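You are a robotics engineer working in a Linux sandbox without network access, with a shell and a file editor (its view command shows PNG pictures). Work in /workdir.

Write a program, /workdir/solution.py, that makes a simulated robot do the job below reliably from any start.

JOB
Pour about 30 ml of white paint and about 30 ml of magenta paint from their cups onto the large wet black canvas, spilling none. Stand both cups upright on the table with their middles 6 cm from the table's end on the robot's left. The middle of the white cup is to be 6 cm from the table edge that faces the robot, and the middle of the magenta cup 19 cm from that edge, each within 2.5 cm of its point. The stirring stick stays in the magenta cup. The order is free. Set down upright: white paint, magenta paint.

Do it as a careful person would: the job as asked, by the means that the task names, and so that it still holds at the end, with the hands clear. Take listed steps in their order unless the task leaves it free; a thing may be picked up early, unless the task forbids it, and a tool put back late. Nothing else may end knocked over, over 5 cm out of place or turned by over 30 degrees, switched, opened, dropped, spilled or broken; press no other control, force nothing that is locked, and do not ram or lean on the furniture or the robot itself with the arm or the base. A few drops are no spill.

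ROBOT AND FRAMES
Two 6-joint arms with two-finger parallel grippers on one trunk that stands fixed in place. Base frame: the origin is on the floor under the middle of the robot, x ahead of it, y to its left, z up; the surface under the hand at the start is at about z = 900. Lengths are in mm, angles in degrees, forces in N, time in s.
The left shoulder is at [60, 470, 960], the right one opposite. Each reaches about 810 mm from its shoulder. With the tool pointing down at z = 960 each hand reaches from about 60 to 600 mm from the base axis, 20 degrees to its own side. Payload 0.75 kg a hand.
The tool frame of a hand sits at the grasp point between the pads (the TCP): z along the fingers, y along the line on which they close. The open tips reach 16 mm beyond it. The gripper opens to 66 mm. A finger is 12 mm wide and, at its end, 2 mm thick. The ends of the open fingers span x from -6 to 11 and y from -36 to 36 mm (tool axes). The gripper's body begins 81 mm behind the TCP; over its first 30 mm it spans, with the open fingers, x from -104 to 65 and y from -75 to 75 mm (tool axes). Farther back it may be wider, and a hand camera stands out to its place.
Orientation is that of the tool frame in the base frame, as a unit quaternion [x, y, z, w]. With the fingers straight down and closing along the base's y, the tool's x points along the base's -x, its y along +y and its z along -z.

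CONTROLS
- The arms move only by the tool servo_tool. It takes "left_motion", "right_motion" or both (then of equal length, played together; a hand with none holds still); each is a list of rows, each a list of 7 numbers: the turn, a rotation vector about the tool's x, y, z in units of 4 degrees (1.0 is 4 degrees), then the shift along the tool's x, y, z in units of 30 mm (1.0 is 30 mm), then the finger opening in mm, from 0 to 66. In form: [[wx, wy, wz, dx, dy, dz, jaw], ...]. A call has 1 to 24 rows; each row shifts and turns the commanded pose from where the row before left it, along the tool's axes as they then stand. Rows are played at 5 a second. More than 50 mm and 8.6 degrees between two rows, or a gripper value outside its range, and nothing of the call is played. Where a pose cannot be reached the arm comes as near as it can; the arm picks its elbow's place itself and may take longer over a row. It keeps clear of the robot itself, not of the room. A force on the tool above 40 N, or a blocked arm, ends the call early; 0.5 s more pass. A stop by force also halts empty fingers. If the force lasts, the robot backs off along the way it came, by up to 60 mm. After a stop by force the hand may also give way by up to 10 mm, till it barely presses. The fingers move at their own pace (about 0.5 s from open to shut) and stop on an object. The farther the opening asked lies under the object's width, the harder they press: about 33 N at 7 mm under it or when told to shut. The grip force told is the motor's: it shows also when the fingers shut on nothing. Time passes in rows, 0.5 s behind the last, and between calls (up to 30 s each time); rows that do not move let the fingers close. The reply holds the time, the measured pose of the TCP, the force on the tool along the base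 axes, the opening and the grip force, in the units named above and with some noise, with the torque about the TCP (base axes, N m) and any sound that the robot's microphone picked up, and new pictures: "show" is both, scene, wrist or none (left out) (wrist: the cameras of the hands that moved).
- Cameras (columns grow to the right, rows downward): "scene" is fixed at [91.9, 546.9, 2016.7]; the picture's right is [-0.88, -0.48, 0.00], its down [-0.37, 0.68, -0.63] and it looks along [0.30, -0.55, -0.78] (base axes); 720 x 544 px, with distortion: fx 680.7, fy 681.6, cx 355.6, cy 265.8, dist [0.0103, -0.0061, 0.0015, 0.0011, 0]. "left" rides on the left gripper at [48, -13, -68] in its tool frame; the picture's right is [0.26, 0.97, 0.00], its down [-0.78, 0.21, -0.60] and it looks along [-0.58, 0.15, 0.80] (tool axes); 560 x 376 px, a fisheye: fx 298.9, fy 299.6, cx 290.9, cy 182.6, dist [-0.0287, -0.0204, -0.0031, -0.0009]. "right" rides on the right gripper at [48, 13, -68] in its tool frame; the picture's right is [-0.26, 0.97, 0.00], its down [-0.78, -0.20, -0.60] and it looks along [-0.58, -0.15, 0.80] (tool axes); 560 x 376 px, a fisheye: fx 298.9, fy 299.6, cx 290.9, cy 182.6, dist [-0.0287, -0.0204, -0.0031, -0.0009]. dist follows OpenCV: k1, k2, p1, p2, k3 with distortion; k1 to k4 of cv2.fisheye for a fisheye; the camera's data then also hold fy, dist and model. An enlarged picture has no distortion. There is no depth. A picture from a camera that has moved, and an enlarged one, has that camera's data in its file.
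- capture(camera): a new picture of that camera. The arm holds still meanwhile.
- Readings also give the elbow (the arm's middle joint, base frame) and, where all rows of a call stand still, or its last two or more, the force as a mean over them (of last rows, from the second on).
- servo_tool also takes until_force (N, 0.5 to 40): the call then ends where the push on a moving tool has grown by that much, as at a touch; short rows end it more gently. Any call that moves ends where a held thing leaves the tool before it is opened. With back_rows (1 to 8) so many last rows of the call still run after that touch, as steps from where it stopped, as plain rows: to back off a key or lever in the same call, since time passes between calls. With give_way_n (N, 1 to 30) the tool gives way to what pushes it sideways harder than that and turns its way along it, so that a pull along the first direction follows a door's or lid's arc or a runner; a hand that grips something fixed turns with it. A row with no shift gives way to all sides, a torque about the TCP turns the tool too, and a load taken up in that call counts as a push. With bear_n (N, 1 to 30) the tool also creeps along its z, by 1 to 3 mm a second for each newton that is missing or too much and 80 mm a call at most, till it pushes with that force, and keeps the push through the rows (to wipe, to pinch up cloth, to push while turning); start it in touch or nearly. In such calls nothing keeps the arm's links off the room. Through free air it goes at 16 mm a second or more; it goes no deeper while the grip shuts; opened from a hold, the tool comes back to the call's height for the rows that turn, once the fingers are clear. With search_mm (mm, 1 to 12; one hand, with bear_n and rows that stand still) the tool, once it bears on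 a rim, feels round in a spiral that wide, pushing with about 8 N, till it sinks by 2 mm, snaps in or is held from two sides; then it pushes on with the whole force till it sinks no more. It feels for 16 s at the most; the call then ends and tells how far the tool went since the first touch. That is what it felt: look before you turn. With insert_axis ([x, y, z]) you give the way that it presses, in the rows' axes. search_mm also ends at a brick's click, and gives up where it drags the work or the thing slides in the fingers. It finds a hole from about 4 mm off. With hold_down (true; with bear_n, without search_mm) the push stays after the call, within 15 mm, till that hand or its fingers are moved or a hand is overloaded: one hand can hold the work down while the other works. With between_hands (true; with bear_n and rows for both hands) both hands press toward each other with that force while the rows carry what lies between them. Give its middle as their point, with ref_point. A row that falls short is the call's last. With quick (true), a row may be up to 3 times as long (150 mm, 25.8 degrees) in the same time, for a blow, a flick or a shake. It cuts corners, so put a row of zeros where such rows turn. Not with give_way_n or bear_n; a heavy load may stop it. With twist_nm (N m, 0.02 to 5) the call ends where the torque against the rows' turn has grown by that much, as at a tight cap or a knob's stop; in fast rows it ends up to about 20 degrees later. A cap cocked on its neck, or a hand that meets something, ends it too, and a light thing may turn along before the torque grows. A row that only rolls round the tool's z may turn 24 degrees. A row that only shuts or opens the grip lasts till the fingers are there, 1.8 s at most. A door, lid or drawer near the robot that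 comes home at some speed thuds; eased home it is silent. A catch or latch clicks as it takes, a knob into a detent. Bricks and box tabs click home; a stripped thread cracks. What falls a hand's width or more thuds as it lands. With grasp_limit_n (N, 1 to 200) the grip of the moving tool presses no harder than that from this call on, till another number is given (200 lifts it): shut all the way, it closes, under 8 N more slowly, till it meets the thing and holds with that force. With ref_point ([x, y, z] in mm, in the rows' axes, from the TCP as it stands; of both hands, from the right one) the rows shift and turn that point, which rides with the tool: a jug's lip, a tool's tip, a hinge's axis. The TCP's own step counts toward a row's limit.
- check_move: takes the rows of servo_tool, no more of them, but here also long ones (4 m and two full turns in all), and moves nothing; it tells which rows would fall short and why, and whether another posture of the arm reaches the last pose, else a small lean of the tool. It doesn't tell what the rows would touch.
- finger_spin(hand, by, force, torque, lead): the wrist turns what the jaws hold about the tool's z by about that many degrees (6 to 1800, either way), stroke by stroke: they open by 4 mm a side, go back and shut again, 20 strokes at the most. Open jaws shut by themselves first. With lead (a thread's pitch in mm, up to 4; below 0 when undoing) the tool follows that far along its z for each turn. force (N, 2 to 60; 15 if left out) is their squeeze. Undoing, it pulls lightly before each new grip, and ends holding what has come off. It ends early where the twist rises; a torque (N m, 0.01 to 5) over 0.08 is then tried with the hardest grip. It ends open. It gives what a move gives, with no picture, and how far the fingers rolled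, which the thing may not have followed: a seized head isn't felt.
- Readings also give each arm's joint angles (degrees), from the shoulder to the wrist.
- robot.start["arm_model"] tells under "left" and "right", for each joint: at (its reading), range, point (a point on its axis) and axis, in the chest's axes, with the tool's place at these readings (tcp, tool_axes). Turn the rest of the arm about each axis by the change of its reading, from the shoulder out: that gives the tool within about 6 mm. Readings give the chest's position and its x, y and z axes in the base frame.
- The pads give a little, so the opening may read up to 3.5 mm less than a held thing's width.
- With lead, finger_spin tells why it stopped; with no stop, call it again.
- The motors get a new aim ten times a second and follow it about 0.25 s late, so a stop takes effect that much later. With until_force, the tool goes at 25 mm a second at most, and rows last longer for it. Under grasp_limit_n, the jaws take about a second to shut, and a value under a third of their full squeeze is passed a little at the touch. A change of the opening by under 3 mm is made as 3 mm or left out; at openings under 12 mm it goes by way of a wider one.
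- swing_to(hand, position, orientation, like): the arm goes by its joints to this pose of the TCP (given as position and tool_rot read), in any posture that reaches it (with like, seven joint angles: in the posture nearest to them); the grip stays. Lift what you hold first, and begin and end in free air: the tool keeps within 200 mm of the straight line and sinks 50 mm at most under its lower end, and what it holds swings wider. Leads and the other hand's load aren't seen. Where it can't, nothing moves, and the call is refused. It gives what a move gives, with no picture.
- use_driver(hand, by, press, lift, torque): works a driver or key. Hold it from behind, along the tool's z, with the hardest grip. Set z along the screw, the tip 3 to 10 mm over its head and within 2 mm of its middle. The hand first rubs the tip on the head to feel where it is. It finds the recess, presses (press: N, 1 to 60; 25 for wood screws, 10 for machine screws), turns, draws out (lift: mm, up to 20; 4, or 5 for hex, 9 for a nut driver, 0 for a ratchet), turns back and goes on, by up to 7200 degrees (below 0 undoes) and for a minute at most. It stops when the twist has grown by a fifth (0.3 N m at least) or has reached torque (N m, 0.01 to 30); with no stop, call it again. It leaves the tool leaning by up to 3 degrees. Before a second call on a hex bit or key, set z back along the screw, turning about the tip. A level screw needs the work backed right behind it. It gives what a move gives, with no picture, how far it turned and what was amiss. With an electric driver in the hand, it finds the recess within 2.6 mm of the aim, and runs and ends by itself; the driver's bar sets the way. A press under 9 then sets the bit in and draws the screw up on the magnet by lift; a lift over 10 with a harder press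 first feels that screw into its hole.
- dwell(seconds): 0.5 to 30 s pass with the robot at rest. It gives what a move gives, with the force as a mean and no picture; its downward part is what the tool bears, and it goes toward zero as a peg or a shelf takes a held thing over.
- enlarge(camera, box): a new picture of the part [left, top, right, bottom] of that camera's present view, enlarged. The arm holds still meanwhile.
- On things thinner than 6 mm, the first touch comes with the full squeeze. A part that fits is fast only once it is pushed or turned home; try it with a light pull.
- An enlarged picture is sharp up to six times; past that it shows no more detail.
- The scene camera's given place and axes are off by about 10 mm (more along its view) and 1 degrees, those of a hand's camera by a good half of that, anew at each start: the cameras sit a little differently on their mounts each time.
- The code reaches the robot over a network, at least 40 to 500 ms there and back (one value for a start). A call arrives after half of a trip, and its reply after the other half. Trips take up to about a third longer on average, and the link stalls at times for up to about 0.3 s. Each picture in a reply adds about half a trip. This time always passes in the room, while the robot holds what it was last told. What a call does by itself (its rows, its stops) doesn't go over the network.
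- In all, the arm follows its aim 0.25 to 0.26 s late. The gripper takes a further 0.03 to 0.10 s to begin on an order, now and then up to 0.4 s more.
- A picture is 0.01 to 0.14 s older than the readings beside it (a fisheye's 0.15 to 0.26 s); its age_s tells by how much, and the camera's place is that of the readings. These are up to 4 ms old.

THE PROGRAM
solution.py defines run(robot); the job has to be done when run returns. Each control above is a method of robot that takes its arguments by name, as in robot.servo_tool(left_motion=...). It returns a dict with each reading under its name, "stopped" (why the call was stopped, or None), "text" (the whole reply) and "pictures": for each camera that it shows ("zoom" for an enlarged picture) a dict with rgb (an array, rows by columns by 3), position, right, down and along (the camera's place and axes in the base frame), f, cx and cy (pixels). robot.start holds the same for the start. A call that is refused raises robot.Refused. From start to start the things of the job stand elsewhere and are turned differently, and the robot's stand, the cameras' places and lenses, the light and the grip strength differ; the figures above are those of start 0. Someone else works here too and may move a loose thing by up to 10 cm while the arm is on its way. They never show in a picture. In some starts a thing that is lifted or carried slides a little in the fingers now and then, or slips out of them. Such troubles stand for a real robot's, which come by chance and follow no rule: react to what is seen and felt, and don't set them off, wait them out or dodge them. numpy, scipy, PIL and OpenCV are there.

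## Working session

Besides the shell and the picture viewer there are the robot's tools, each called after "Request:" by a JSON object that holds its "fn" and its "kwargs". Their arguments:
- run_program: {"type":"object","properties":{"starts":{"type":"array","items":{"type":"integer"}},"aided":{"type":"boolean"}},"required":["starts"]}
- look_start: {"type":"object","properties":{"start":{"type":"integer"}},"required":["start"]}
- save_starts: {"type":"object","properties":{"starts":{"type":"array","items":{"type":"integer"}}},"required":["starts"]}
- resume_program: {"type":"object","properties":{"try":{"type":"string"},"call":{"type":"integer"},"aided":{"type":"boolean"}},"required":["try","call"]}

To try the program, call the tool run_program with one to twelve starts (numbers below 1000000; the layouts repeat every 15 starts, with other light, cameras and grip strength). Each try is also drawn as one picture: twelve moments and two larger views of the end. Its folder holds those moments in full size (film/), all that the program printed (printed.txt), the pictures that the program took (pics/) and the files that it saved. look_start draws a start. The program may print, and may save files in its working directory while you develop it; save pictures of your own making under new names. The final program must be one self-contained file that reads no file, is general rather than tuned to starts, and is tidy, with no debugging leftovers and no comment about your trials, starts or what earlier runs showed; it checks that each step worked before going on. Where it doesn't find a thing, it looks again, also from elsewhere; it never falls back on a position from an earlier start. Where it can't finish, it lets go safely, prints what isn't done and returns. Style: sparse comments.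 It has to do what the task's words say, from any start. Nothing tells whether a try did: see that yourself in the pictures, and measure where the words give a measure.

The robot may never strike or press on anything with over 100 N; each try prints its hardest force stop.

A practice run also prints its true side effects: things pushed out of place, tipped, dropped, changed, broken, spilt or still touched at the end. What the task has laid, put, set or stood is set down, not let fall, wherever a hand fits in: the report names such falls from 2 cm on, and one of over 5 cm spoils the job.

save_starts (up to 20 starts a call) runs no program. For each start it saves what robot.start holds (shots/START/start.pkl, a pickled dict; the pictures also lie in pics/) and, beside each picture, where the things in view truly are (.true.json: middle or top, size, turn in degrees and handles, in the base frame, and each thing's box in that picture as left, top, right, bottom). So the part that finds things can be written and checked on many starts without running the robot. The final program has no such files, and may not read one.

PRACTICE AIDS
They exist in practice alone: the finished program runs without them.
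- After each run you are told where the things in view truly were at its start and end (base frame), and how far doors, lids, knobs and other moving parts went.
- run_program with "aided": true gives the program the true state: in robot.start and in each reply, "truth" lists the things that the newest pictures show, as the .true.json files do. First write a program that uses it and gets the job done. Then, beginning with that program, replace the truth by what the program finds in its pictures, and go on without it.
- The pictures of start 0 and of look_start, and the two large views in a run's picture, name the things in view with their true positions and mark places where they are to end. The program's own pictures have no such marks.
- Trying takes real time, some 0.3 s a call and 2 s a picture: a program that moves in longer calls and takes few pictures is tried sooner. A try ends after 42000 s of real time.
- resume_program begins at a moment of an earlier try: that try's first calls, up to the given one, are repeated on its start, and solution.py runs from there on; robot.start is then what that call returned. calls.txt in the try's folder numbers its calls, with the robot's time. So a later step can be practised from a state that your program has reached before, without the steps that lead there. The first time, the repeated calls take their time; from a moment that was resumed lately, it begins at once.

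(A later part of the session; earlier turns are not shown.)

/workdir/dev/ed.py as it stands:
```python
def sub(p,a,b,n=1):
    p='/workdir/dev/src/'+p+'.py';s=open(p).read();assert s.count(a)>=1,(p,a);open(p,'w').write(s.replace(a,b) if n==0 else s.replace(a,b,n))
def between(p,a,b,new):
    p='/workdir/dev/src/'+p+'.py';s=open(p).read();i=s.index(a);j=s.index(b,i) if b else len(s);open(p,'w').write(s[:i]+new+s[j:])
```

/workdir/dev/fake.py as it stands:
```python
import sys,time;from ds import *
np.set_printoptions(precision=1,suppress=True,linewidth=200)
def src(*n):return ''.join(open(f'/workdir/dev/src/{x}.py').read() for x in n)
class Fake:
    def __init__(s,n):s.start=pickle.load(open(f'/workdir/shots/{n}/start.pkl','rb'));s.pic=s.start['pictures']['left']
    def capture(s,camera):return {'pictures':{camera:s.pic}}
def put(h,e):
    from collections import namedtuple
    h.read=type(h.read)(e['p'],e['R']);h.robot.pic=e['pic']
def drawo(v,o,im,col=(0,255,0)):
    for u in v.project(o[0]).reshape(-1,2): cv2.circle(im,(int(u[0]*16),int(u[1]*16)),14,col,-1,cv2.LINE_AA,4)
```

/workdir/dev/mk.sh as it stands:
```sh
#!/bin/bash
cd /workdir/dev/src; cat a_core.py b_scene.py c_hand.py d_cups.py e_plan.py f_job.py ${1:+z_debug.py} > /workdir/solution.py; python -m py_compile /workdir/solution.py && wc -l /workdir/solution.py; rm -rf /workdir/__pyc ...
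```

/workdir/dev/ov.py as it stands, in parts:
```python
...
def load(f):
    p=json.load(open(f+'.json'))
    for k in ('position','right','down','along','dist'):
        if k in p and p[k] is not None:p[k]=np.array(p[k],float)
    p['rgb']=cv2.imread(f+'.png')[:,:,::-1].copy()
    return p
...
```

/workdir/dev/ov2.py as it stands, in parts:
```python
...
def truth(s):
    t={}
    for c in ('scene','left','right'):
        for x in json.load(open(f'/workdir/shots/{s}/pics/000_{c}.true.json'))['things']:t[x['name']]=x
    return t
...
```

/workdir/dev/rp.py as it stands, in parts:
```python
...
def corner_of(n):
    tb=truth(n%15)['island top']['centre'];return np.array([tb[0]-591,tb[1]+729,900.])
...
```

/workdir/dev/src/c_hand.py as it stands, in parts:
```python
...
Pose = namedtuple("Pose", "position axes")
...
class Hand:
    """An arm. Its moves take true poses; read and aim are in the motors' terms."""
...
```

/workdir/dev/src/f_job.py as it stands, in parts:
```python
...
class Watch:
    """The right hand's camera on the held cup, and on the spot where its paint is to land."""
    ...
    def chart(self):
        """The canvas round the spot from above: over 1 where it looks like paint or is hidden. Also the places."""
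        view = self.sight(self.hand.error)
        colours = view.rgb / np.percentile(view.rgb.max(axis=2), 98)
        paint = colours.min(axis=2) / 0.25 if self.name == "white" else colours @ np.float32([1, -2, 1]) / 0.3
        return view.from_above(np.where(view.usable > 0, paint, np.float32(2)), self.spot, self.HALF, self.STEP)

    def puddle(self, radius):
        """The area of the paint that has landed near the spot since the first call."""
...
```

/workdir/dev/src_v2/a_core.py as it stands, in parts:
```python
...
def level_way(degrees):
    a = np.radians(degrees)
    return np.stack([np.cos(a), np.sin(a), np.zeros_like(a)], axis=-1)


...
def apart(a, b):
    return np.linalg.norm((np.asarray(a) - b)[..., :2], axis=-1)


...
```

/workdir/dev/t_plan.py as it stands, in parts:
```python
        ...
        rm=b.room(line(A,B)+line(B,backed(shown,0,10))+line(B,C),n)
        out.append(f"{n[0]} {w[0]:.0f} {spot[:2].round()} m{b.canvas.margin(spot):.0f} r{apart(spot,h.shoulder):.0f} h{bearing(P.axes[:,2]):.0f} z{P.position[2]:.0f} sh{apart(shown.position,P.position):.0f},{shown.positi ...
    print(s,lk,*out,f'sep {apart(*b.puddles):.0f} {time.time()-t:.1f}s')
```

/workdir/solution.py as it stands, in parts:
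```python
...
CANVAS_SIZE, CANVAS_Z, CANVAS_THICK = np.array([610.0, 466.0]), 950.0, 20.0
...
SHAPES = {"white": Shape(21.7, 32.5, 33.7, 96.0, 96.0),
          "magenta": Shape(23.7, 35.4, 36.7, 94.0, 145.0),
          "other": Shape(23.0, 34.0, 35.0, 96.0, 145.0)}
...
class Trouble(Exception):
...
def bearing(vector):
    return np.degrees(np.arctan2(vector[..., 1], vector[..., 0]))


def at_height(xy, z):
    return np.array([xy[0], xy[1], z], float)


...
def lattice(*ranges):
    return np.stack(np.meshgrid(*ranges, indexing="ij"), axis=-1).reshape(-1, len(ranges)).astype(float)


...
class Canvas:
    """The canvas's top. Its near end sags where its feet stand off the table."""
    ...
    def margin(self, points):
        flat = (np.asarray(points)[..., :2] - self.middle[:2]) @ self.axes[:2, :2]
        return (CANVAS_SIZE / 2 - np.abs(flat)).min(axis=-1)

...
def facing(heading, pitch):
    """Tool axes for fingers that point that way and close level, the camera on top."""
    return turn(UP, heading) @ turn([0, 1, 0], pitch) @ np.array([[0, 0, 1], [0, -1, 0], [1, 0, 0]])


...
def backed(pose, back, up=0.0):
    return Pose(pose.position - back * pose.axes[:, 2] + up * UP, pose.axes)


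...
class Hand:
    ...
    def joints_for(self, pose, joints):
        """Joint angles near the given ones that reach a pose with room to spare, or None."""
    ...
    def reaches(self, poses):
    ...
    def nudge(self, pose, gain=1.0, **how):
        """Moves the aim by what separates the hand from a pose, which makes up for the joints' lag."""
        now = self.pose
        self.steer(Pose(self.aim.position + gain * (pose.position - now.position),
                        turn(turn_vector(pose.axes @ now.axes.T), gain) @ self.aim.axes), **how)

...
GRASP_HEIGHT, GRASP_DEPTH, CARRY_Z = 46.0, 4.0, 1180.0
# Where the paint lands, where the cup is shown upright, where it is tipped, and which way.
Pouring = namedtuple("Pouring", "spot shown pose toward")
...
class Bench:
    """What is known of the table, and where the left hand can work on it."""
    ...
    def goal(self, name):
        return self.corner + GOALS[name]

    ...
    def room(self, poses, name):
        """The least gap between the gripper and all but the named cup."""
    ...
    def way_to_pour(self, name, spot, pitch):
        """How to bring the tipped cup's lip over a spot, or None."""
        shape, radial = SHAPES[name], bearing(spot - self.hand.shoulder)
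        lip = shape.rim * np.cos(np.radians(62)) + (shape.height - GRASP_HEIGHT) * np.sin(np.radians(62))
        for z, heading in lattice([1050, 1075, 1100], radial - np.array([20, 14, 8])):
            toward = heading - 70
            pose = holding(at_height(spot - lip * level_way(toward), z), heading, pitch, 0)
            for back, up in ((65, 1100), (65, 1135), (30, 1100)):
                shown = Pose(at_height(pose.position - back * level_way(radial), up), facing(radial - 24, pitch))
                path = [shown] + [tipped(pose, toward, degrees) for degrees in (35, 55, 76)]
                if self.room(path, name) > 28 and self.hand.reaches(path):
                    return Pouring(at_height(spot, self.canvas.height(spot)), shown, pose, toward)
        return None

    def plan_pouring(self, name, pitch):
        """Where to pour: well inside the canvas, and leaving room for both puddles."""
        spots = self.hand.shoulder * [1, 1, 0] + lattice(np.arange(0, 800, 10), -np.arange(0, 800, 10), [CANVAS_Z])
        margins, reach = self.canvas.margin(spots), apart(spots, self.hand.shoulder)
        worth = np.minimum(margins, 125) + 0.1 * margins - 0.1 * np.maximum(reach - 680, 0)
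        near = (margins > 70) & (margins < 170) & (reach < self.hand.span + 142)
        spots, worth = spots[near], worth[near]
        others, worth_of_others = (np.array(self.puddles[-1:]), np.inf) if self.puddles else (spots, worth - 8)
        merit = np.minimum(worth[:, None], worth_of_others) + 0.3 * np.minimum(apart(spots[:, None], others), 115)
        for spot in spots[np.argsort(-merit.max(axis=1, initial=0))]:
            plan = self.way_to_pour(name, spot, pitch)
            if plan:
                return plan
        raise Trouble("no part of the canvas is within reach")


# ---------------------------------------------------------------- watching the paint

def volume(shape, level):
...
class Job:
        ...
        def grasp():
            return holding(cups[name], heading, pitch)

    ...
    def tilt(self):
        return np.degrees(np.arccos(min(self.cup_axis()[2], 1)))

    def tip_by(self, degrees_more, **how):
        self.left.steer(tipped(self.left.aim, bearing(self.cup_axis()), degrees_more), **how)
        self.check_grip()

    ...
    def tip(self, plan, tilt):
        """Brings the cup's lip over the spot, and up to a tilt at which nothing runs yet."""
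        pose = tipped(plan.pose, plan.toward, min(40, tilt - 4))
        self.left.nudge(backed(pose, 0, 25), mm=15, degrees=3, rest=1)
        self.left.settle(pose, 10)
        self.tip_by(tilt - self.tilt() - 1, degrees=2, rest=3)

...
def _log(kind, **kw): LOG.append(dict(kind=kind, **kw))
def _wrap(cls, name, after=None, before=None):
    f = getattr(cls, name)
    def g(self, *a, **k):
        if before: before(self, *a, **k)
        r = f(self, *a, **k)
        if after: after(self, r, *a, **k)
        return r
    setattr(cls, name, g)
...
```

```bash
cd /workdir/dev && cat > drop.py <<'EOF'
from rp import *
for run in sorted(os.path.basename(p) for a in sys.argv[1:] for p in glob.glob(f'/workdir/runs/{a}*')):
    L=pickle.load(open(f'/workdir/runs/{run}/log.pkl','rb'));r=Fake(int(run.split('start')[1])%15);h=Hand(r,'right');prev=None
    for i,e in enumerate(L):
        if e['kind']=='spot':w=Watch(h,e['name'],e['spot']);sp=e;got=False
        if e['kind']=='steer' and e['side']=='left':st=e
        if e['kind']=='pic' and e['side']=='right':r.pic=e['pic'];h.read=Pose(*e['read']);h.error=e['error']
        if e['kind']=='puddle':
            if w.before is not None and e['area']<40:continue
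            w.puddle(65);p,pl=w.chart();m=cv2.morphologyEx((p-w.before>1).astype(np.uint8),cv2.MORPH_OPEN,np.ones((5,5)))>0;m&=apart(pl,w.spot)<(60 if not got else 100)
            if m.sum()>10:
                d=pl[m].mean(0)-w.spot;t=level_way(sp['toward']);print(run,e['name'][0],'final' if got else 'first',d[:2],f"along toward {d@t:.0f} side {np.cross(t,d)[2]:.0f} area {m.sum()*1.56:.0f}",'' if got else f"tcp off {st['true'][0]-sp['pose'][0]}");got=True
EOF
python drop.py 015
```

```text
015_start35 w first [-6. -1.] along toward 5 side -3 area 70 tcp off [  3.6  -2.2 -14.4]
015_start35 w final [-36.3  -2.9] along toward 31 side -19 area 9240 
015_start35 m first [-4.9  8.7] along toward 0 side -10 area 373 tcp off [ 1.4 -2.4 -7.1]
015_start35 m final [-28.5   8.6] along toward 21 side -21 area 8825 
015_start46 w first [-8.6 -0.2] along toward 8 side -4 area 250 tcp off [  2.6  -3.4 -12.7]
015_start46 w final [-6.8  1.2] along toward 5 side -4 area 9073 
015_start46 m first [4.8 7.1] along toward -8 side -2 area 8876 tcp off [-40.4  50.9  50.1]
015_start46 m final [4.2 9. ] along toward -9 side -4 area 9739 
015_start48 w first [-12.1   0. ] along toward 11 side -5 area 176 tcp off [-0.2 -0.3 -8.3]
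015_start48 w final [-12.7  -2.6] along toward 13 side -3 area 9073 
015_start48 m first [-0.5  3.9] along toward -2 side -3 area 507 tcp off [-1.   0.4 -3. ]
015_start48 m final [-14.9  22.9] along toward -1 side -27 area 8561 
```

```bash
cd /workdir/dev && cat > /tmp/e6.py <<'EOF'
import sys; sys.path.insert(0,'/workdir/dev')
from ed import *
sub('e_plan','''# Where the paint lands, where''','''# How far from the cup's axis its paint lands: the way it is tipped, and the way the fingers point.
FALL = {"white": (68.0, 0.0), "magenta": (55.0, -10.0)}
# Where the paint lands, where''')
sub('e_plan','''        shape, radial = SHAPES[name], bearing(spot - self.hand.shoulder)
        lip = shape.rim * np.cos(np.radians(62)) + (shape.height - GRASP_HEIGHT) * np.sin(np.radians(62))
''','''        radial = bearing(spot - self.hand.shoulder)
''')
sub('e_plan',"spot - lip * level_way(toward), z)","spot - FALL[name] @ level_way([toward, heading]), z)")
sub('e_plan','''    def plan_pouring(self''','''    def pool_margin(self, spots):
        """The way to the canvas's edge, less what paint creeps if a corner that overhangs the table dips."""
        canvas = self.canvas
        corners = lattice([-1, 1], [-1, 1]) * CANVAS_SIZE / 2 @ canvas.axes[:, :2].T
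        creeps = 28 * level_way(bearing(corners[(canvas.middle + corners)[:, 0] < self.corner[0] - 12]))
        return np.min([canvas.margin(spots + creep) for creep in [0, *creeps]], axis=0)

    def plan_pouring(self''')
sub('e_plan','margins, reach = self.canvas.margin(spots),','margins, reach = self.pool_margin(spots),')
sub('f_job','self.left.nudge(backed(pose, 0, 25), mm=15, degrees=3, rest=1)','self.left.nudge(backed(pose, 0, 12), mm=15, degrees=3, rest=1)')
EOF
python /tmp/e6.py; sed -i 's/m{b.canvas.margin(spot):.0f}/m{b.canvas.margin(spot):.0f}\/{b.pool_margin(spot):.0f}/' t_plan.py; python t_plan.py; ./mk.sh d; cat >> ../solution.py <<'EOF'
def _off_canvas(self, name, pitch):
    r = self.way_to_pour(name, self.corner + ([55, -400, 0] if name == 'white' else [60, -300, 0]), pitch)
    r.spot[2] = 900
    _log('spot', name=name, spot=r.spot, pose=tuple(r.pose), shown=tuple(r.shown), toward=r.toward, canvas=(self.canvas.middle.copy(), self.canvas.axes), corner=self.corner)
    return r
Bench.plan_pouring = _off_canvas
Watch.HEADINGS = (88,)
ONCE = []
def _stop(self, tilt):
    if self.grasp.name == 'magenta' and not ONCE:
        ONCE.append(1); self.tip_by(3, degrees=0.2, rest=2); print('injecting at', self.tilt()); self.tip_by(3, degrees=0.5, until_force=0.5); raise Trouble('injected')
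_wrap(Job, 'let_run', None, _stop)
EOF
python - <<'EOF'
from rp import *
s=11;h=Hand(Fake(s),'left');c0=corner_of(s);tc=truth(s)['large wet canvas'];h.joints=h.joints_for(Pose(c0+[100,220,260],facing(-80,17)),h.joints)
b=Bench(h,c0,Canvas(*tc['centre'][:2],tc['yaw']));b.cups={'white':b.goal('white'),'magenta':c0+[271,-72,0]}
for n,o in(('white',[55,-400,0]),('magenta',[60,-300,0])):print(b.way_to_pour(n,c0+o,15) is not None,b.canvas.margin(c0+o))
EOF
```

```text
0 yyyyy w -70 [ 500. -100.] m96/96 r720 h-60 z1050 sh65,1135 ov-45,-45 room25 yyNy put0 | m -70 [590. -30.] m125/125 r729 h-57 z1050 sh65,1100 ov-23,-39 room67 yyNy put0 | sep 114 2.5s
1 yyyyy w -70 [ 420. -170.] m120/120 r734 h-75 z1050 sh65,1100 ov-24,-41 room52 yyyy put0 | m -70 [ 500. -110.] m125/125 r728 h-67 z1050 sh65,1100 ov-24,-40 room71 yyyy put0 | sep 100 0.6s
2 yyyyy w -70 [ 480. -140.] m115/115 r741 h-69 z1050 sh65,1100 ov-18,-34 room33 yyyy put0 | m -70 [ 420. -160.] m122/122 r726 h-74 z1050 sh65,1100 ov-26,-42 room70 yyyy put0 | sep 63 0.5s
3 yyyyy w -50 [ 450. -160.] m125/108 r741 h-72 z1050 sh65,1100 ov-18,-34 room35 yyyy put0 | m -70 [ 390. -180.] m138/116 r729 h-77 z1050 sh65,1100 ov-23,-39 room58 yyyy put0 | sep 63 0.7s
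4 yyyyy w -70 [ 400. -180.] m152/130 r734 h-76 z1050 sh65,1100 ov-25,-41 room41 yyyy put0 | m -70 [460. -80.] m143/143 r680 h-74 z1050 sh65,1100 ov-65,-81 room50 yyyy put0 | sep 117 0.5s
5 yyyNy w -50 [ 480. -140.] m135/118 r741 h-69 z1050 sh65,1100 ov-18,-34 room81 yyyy put0 | m -70 [ 420. -160.] m154/132 r726 h-74 z1050 sh65,1100 ov-26,-42 room55 yyyy put0 | sep 63 0.6s
6 yyyyy w -85 [ 420. -170.] m147/125 r734 h-75 z1050 sh65,1100 ov-24,-40 room43 yyyy put0 | m -70 [ 500. -110.] m126/126 r728 h-67 z1050 sh65,1100 ov-24,-40 room70 yyyy put0 | sep 100 0.6s
7 yyyyy w -70 [ 410. -180.] m146/124 r738 h-76 z1050 sh65,1100 ov-20,-37 room41 yyyy put0 | m -70 [470. -80.] m161/144 r686 h-73 z1050 sh65,1100 ov-59,-76 room47 yyyy put0 | sep 117 0.7s
8 yyyyy w -70 [550. -80.] m122/122 r737 h-62 z1050 sh30,1100 ov12,-5 room21 yyNy put0 | m -70 [ 450. -100.] m126/126 r691 h-76 z1050 sh65,1100 ov-55,-71 room73 yyyy put0 | sep 102 0.5s
9 yyyNy w -70 [580. -50.] m146/129 r735 h-53 z1050 sh65,1135 ov-30,-30 room28 yyNy put0 | m -70 [470. -80.] m170/152 r686 h-73 z1050 sh65,1100 ov-59,-76 room44 yyyy put0 | sep 114 0.5s
10 yyyyy w -80 [ 480. -140.] m124/124 r741 h-69 z1050 sh65,1100 ov-18,-34 room33 yyyy put0 | m -70 [540. -40.] m129/129 r700 h-67 z1050 sh65,1100 ov-46,-62 room63 yyNy put0 | sep 117 0.5s
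11 yyyyy w -75 [ 500. -120.] m100/100 r736 h-67 z1050 sh65,1100 ov-22,-39 room23 yyyy put0 | m -70 [530. -90.] m113/113 r731 h-64 z1050 sh65,1100 ov-21,-37 room86 yyNy put0 | sep 42 1.5s
12 yyyyy w -70 [ 470. -140.] m148/126 r735 h-70 z1050 sh65,1100 ov-24,-40 room41 yyyy put0 | m -70 [530. -40.] m130/130 r694 h-67 z1050 sh65,1100 ov-52,-69 room33 yyNy put0 | sep 117 0.5s
13 yyyyy w -90 [ 500. -120.] m115/115 r736 h-67 z1050 sh65,1100 ov-22,-39 room20 yyyy put0 | m -70 [ 460. -130.] m116/116 r721 h-76 z1050 sh65,1100 ov-25,-42 room76 yyyy put0 | sep 41 0.6s
14 yyyyy w -55 [ 430. -170.] m120/120 r739 h-74 z1050 sh65,1100 ov-19,-36 room47 yyyy put0 | m -70 [ 460. -140.] m125/125 r729 h-71 z1050 sh65,1100 ov-22,-39 room58 yyyy put0 | sep 42 0.6s
1201 /workdir/solution.py
True -58.31187300046486
True -49.82496919511925
```

```bash
cd /workdir/dev && cp ../solution.py /tmp/spill.py && cat > /tmp/e7.py <<'EOF'
import sys; sys.path.insert(0,'/workdir/dev')
from ed import *
sub('e_plan',"if self.room(path, name) > 28 and self.hand.reaches(path):","if self.room([backed(step, 0, -14) for step in path], name) > 18 and self.hand.reaches(path):")
between('e_plan','    def plan_pouring(self',None,'''    def plan_pouring(self, name, pitch):
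        """Where to pour: well inside the canvas, and leaving room for both puddles."""
        bearings, reach = lattice(np.arange(-100, 0, 0.75), self.hand.span + 145 - np.arange(0, 400, 5)).T
        spots = at_height(self.hand.shoulder, CANVAS_Z) + reach[:, None] * level_way(bearings)
        margins = self.pool_margin(spots)
        worth = np.minimum(margins, 125) + 0.1 * margins - 0.1 * np.maximum(reach - 680, 0)
        near = (margins > 70) & (margins < 160)
        spots, worth = spots[near], worth[near]
        others, worth_of_others = (np.array(self.puddles[-1:]), np.inf) if self.puddles else (spots[::3], worth[::3] - 12)
        merit = np.minimum(worth[:, None], worth_of_others) + 0.33 * np.minimum(apart(spots[:, None], others), 115)
        for spot in spots[np.argsort(-merit.max(axis=1, initial=0))]:
            plan = self.way_to_pour(name, spot, pitch)
            if plan:
                return plan
        raise Trouble("no part of the canvas is within reach")


''')
EOF
python /tmp/e7.py; python t_plan.py
```

```text
0 yyyyy w -70 [ 520. -103.] m116/116 r735 h-65 z1050 sh30,1100 ov10,-6 room14 yyNy put0 | m -70 [584. -31.] m126/126 r725 h-58 z1050 sh65,1100 ov-27,-43 room66 yyNy put0 | sep 96 0.9s
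1 yyyyy w -70 [ 414. -168.] m114/114 r730 h-81 z1050 sh65,1100 ov-22,-38 room49 yyyy put0 | m -70 [ 502. -111.] m126/126 r730 h-67 z1050 sh65,1100 ov-22,-38 room73 yyyy put0 | sep 105 1.3s
2 yyyyy w -70 [ 492. -131.] m108/108 r740 h-68 z1050 sh65,1100 ov-19,-35 room27 yyyy put0 | m -70 [ 422. -164.] m124/124 r730 h-74 z1050 sh65,1100 ov-22,-38 room70 yyyy put0 | sep 78 0.9s
3 yyyyy w -50 [ 452. -157.] m123/106 r740 h-72 z1050 sh65,1100 ov-19,-35 room33 yyyy put0 | m -70 [ 397. -177.] m138/121 r730 h-76 z1050 sh65,1100 ov-22,-38 room58 yyyy put0 | sep 59 1.0s
4 yyyyy w -70 [ 393. -191.] m147/124 r740 h-77 z1050 sh65,1100 ov-19,-35 room41 yyyy put0 | m -70 [450. -87.] m152/152 r680 h-75 z1050 sh65,1100 ov-65,-82 room48 yyyy put0 | sep 118 0.6s
5 yyyNy w -50 [ 399. -182.] m134/112 r735 h-76 z1050 sh65,1100 ov-24,-40 room52 yyyy put0 | m -70 [ 447. -149.] m144/127 r730 h-72 z1050 sh65,1100 ov-22,-38 room63 yyyy put0 | sep 58 1.3s
6 yyyyy w -85 [ 523. -107.] m121/121 r740 h-65 z1050 sh30,1100 ov15,-2 room15 yyNy put0 | m -70 [ 422. -163.] m149/126 r730 h-74 z1050 sh65,1100 ov-22,-38 room41 yyyy put0 | sep 116 0.5s
7 yyyyy w -70 [ 408. -177.] m144/122 r735 h-76 z1050 sh65,1100 ov-24,-40 room41 yyyy put0 | m -70 [464. -77.] m158/141 r680 h-74 z1050 sh65,1100 ov-65,-82 room49 yyyy put0 | sep 116 1.2s
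8 yyyyy w -70 [560. -76.] m119/119 r740 h-62 z1050 sh30,1100 ov15,-1 room18 yyNy put0 | m -70 [ 448. -100.] m126/126 r690 h-76 z1050 sh65,1100 ov-56,-72 room73 yyyy put0 | sep 114 0.6s
9 yyyNy w -70 [577. -52.] m148/131 r735 h-59 z1050 sh65,1100 ov-24,-40 room19 yyNy put0 | m -70 [464. -77.] m166/147 r680 h-74 z1050 sh65,1100 ov-65,-82 room45 yyyy put0 | sep 116 0.6s
10 yyyyy w -80 [ 476. -141.] m120/120 r740 h-70 z1050 sh65,1100 ov-19,-35 room34 yyyy put0 | m -70 [526. -39.] m128/128 r690 h-68 z1050 sh65,1100 ov-56,-72 room65 yyNy put0 | sep 114 0.6s
11 yyyyy w -75 [511. -91.] m112/112 r720 h-59 z1050 sh65,1135 ov-45,-45 room18 yyNy put0 | m -70 [517. -99.] m118/118 r730 h-65 z1050 sh65,1100 ov-22,-38 room79 yyyy put0 | sep 10 1.5s
12 yyyyy w -70 [ 466. -143.] m144/121 r735 h-70 z1050 sh65,1100 ov-24,-40 room41 yyyy put0 | m -70 [513. -37.] m128/128 r680 h-68 z1050 sh65,1100 ov-65,-82 room18 yyNy put0 | sep 116 0.7s
13 yyyyy w -90 [ 515. -113.] m110/110 r740 h-66 z1050 sh65,1100 ov-19,-35 room16 yyNy put0 | m -70 [ 471. -133.] m123/123 r730 h-70 z1050 sh65,1100 ov-22,-38 room78 yyyy put0 | sep 49 1.0s
14 yyyyy w -55 [ 424. -168.] m114/114 r735 h-74 z1050 sh65,1100 ov-24,-40 room50 yyyy put0 | m -70 [ 463. -139.] m123/123 r730 h-70 z1050 sh65,1100 ov-22,-38 room59 yyyy put0 | sep 48 1.3s
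```

Request:
{"fn": "run_program", "kwargs": {"starts": [11], "aided": true}}

```text
start 11: the program ran to its end; ended at 743 s after 341 calls; force stops 0; side effects: spilled 94 ml or g; spilled 94 ml, and the words allow no drop; something was spilt; picture: runs/016_start11/film.png
truly, at the start (base frame, mm): white paint cup middle [465.0, 156.0, 948.0], turned -10.0 degrees; large wet canvas middle [708.0, -204.0, 925.0], turned -178.0 degrees; island top middle [879.0, -491.0, 881.0], turned 90.0 degrees; magenta paint cup middle [559.0, 166.0, 947.0], turned 90.0 degrees; white-dipped stirring stick middle [339.0, -539.0, 901.0], turned -75.0 degrees; silicone spatula middle [440.0, -654.0, 907.0], turned -8.0 degrees; magenta-dipped stirring stick middle [564.0, 183.0, 971.0], turned 75.0 degrees; navy-dipped stirring stick middle [670.0, -632.0, 971.0], turned -157.0 degrees
truly, at the end (base frame, mm): white paint cup middle [346.0, 179.0, 948.0], turned 5.0 degrees; large wet canvas middle [708.0, -204.0, 925.0], turned -178.0 degrees; island top middle [879.0, -491.0, 881.0], turned 90.0 degrees; magenta paint cup middle [476.0, 173.0, 947.0], turned 87.0 degrees; white-dipped stirring stick middle [339.0, -539.0, 901.0], turned -75.0 degrees; magenta-dipped stirring stick middle [463.0, 182.0, 970.0], turned 145.0 degrees; silicone spatula middle [440.0, -654.0, 907.0], turned -8.0 degrees; navy-dipped stirring stick middle [670.0, -632.0, 971.0], turned -157.0 degrees; measuring jug middle [697.0, -625.0, 962.0], turned -171.0 degrees
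truly, parts that move: torch gas knob turns from 0 (shut) to 90 (open) degrees: 0 at the start, 0 to 0 on the way, 0 at the end; torch igniter button slides from 0 (shut) to 6 (open) mm: -0 at the start, -0 to -0 on the way, -0 at the end
pick white -75.0 15.0
contents white 89.3
post 88 0.951 [  0.3   1.9  -1.   23.2 -30.2   6.4]
contents white 89.3
post 88 0.946 [  0.5   2.   -1.   23.2 -30.7   7. ]
onset 61.7 brim 57.1
ran to 68.9 of 69.0
contents white None
ran to 74.9 of 74.9
contents white None
ran to 79.3 of 79.8
contents white None
poured white 9.7 area [np.float64(2721.875)]
pick white -70.0 15.0
contents white None
post 88 1.300 [  2.2  -0.1  -1.   23.4 -29.   -8. ]
contents white 102.1
post 88 1.000 [ 1.4 -0.2 -1.  23.  -8.3 -8.3]
onset None brim 53.3
ran to 61.2 of 61.3
contents white 101.3
ran to 71.9 of 71.7
contents white None
poured white 29.5 area [np.float64(346.875)]
pick magenta -70.0 15.0
contents magenta 125.9
post 88 0.000 [  2.1   2.1  -1.3  24.  -35.6  -2.8]
onset 50.2 brim 48.5
injecting at 53.59703843356907
the left hand was stopped: stopped in row 2 (left hand): the force on the tool changed by as much as was asked; the commanded pose now lies on the row's line, as far along as the tool got
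pick magenta -75.0 15.0
contents magenta 114.5
post 88 0.512 [  2.1   1.2  -1.2  23.8 -32.3  -5. ]
contents magenta 114.5
post 88 0.517 [  2.3   1.1  -1.2  23.8 -32.6  -4.6]
onset 57.3 brim 51.6
ran to 61.6 of 61.8
contents magenta 89.0
poured magenta 36.9 area [np.float64(6823.4375)]
```

```bash
cd /workdir/dev && python hl.py 016; cp /tmp/a.png /tmp/b.png; ls ../runs/016_start11/pics | grep -E "scene.png" | tr '\n' ' '
```

```text
016_start11 w table 50.0 20.25 59.2 held 50.0 50.0 None None None None None None None None 55.75 55.75 None None
016_start11 m table 57.5 45.0 34.4 held 57.0 53.0 53.0 43.5
000_scene.png 001_scene.png 028_scene.png 153_scene.png 262_scene.png 324_scene.png 389_scene.png 
```

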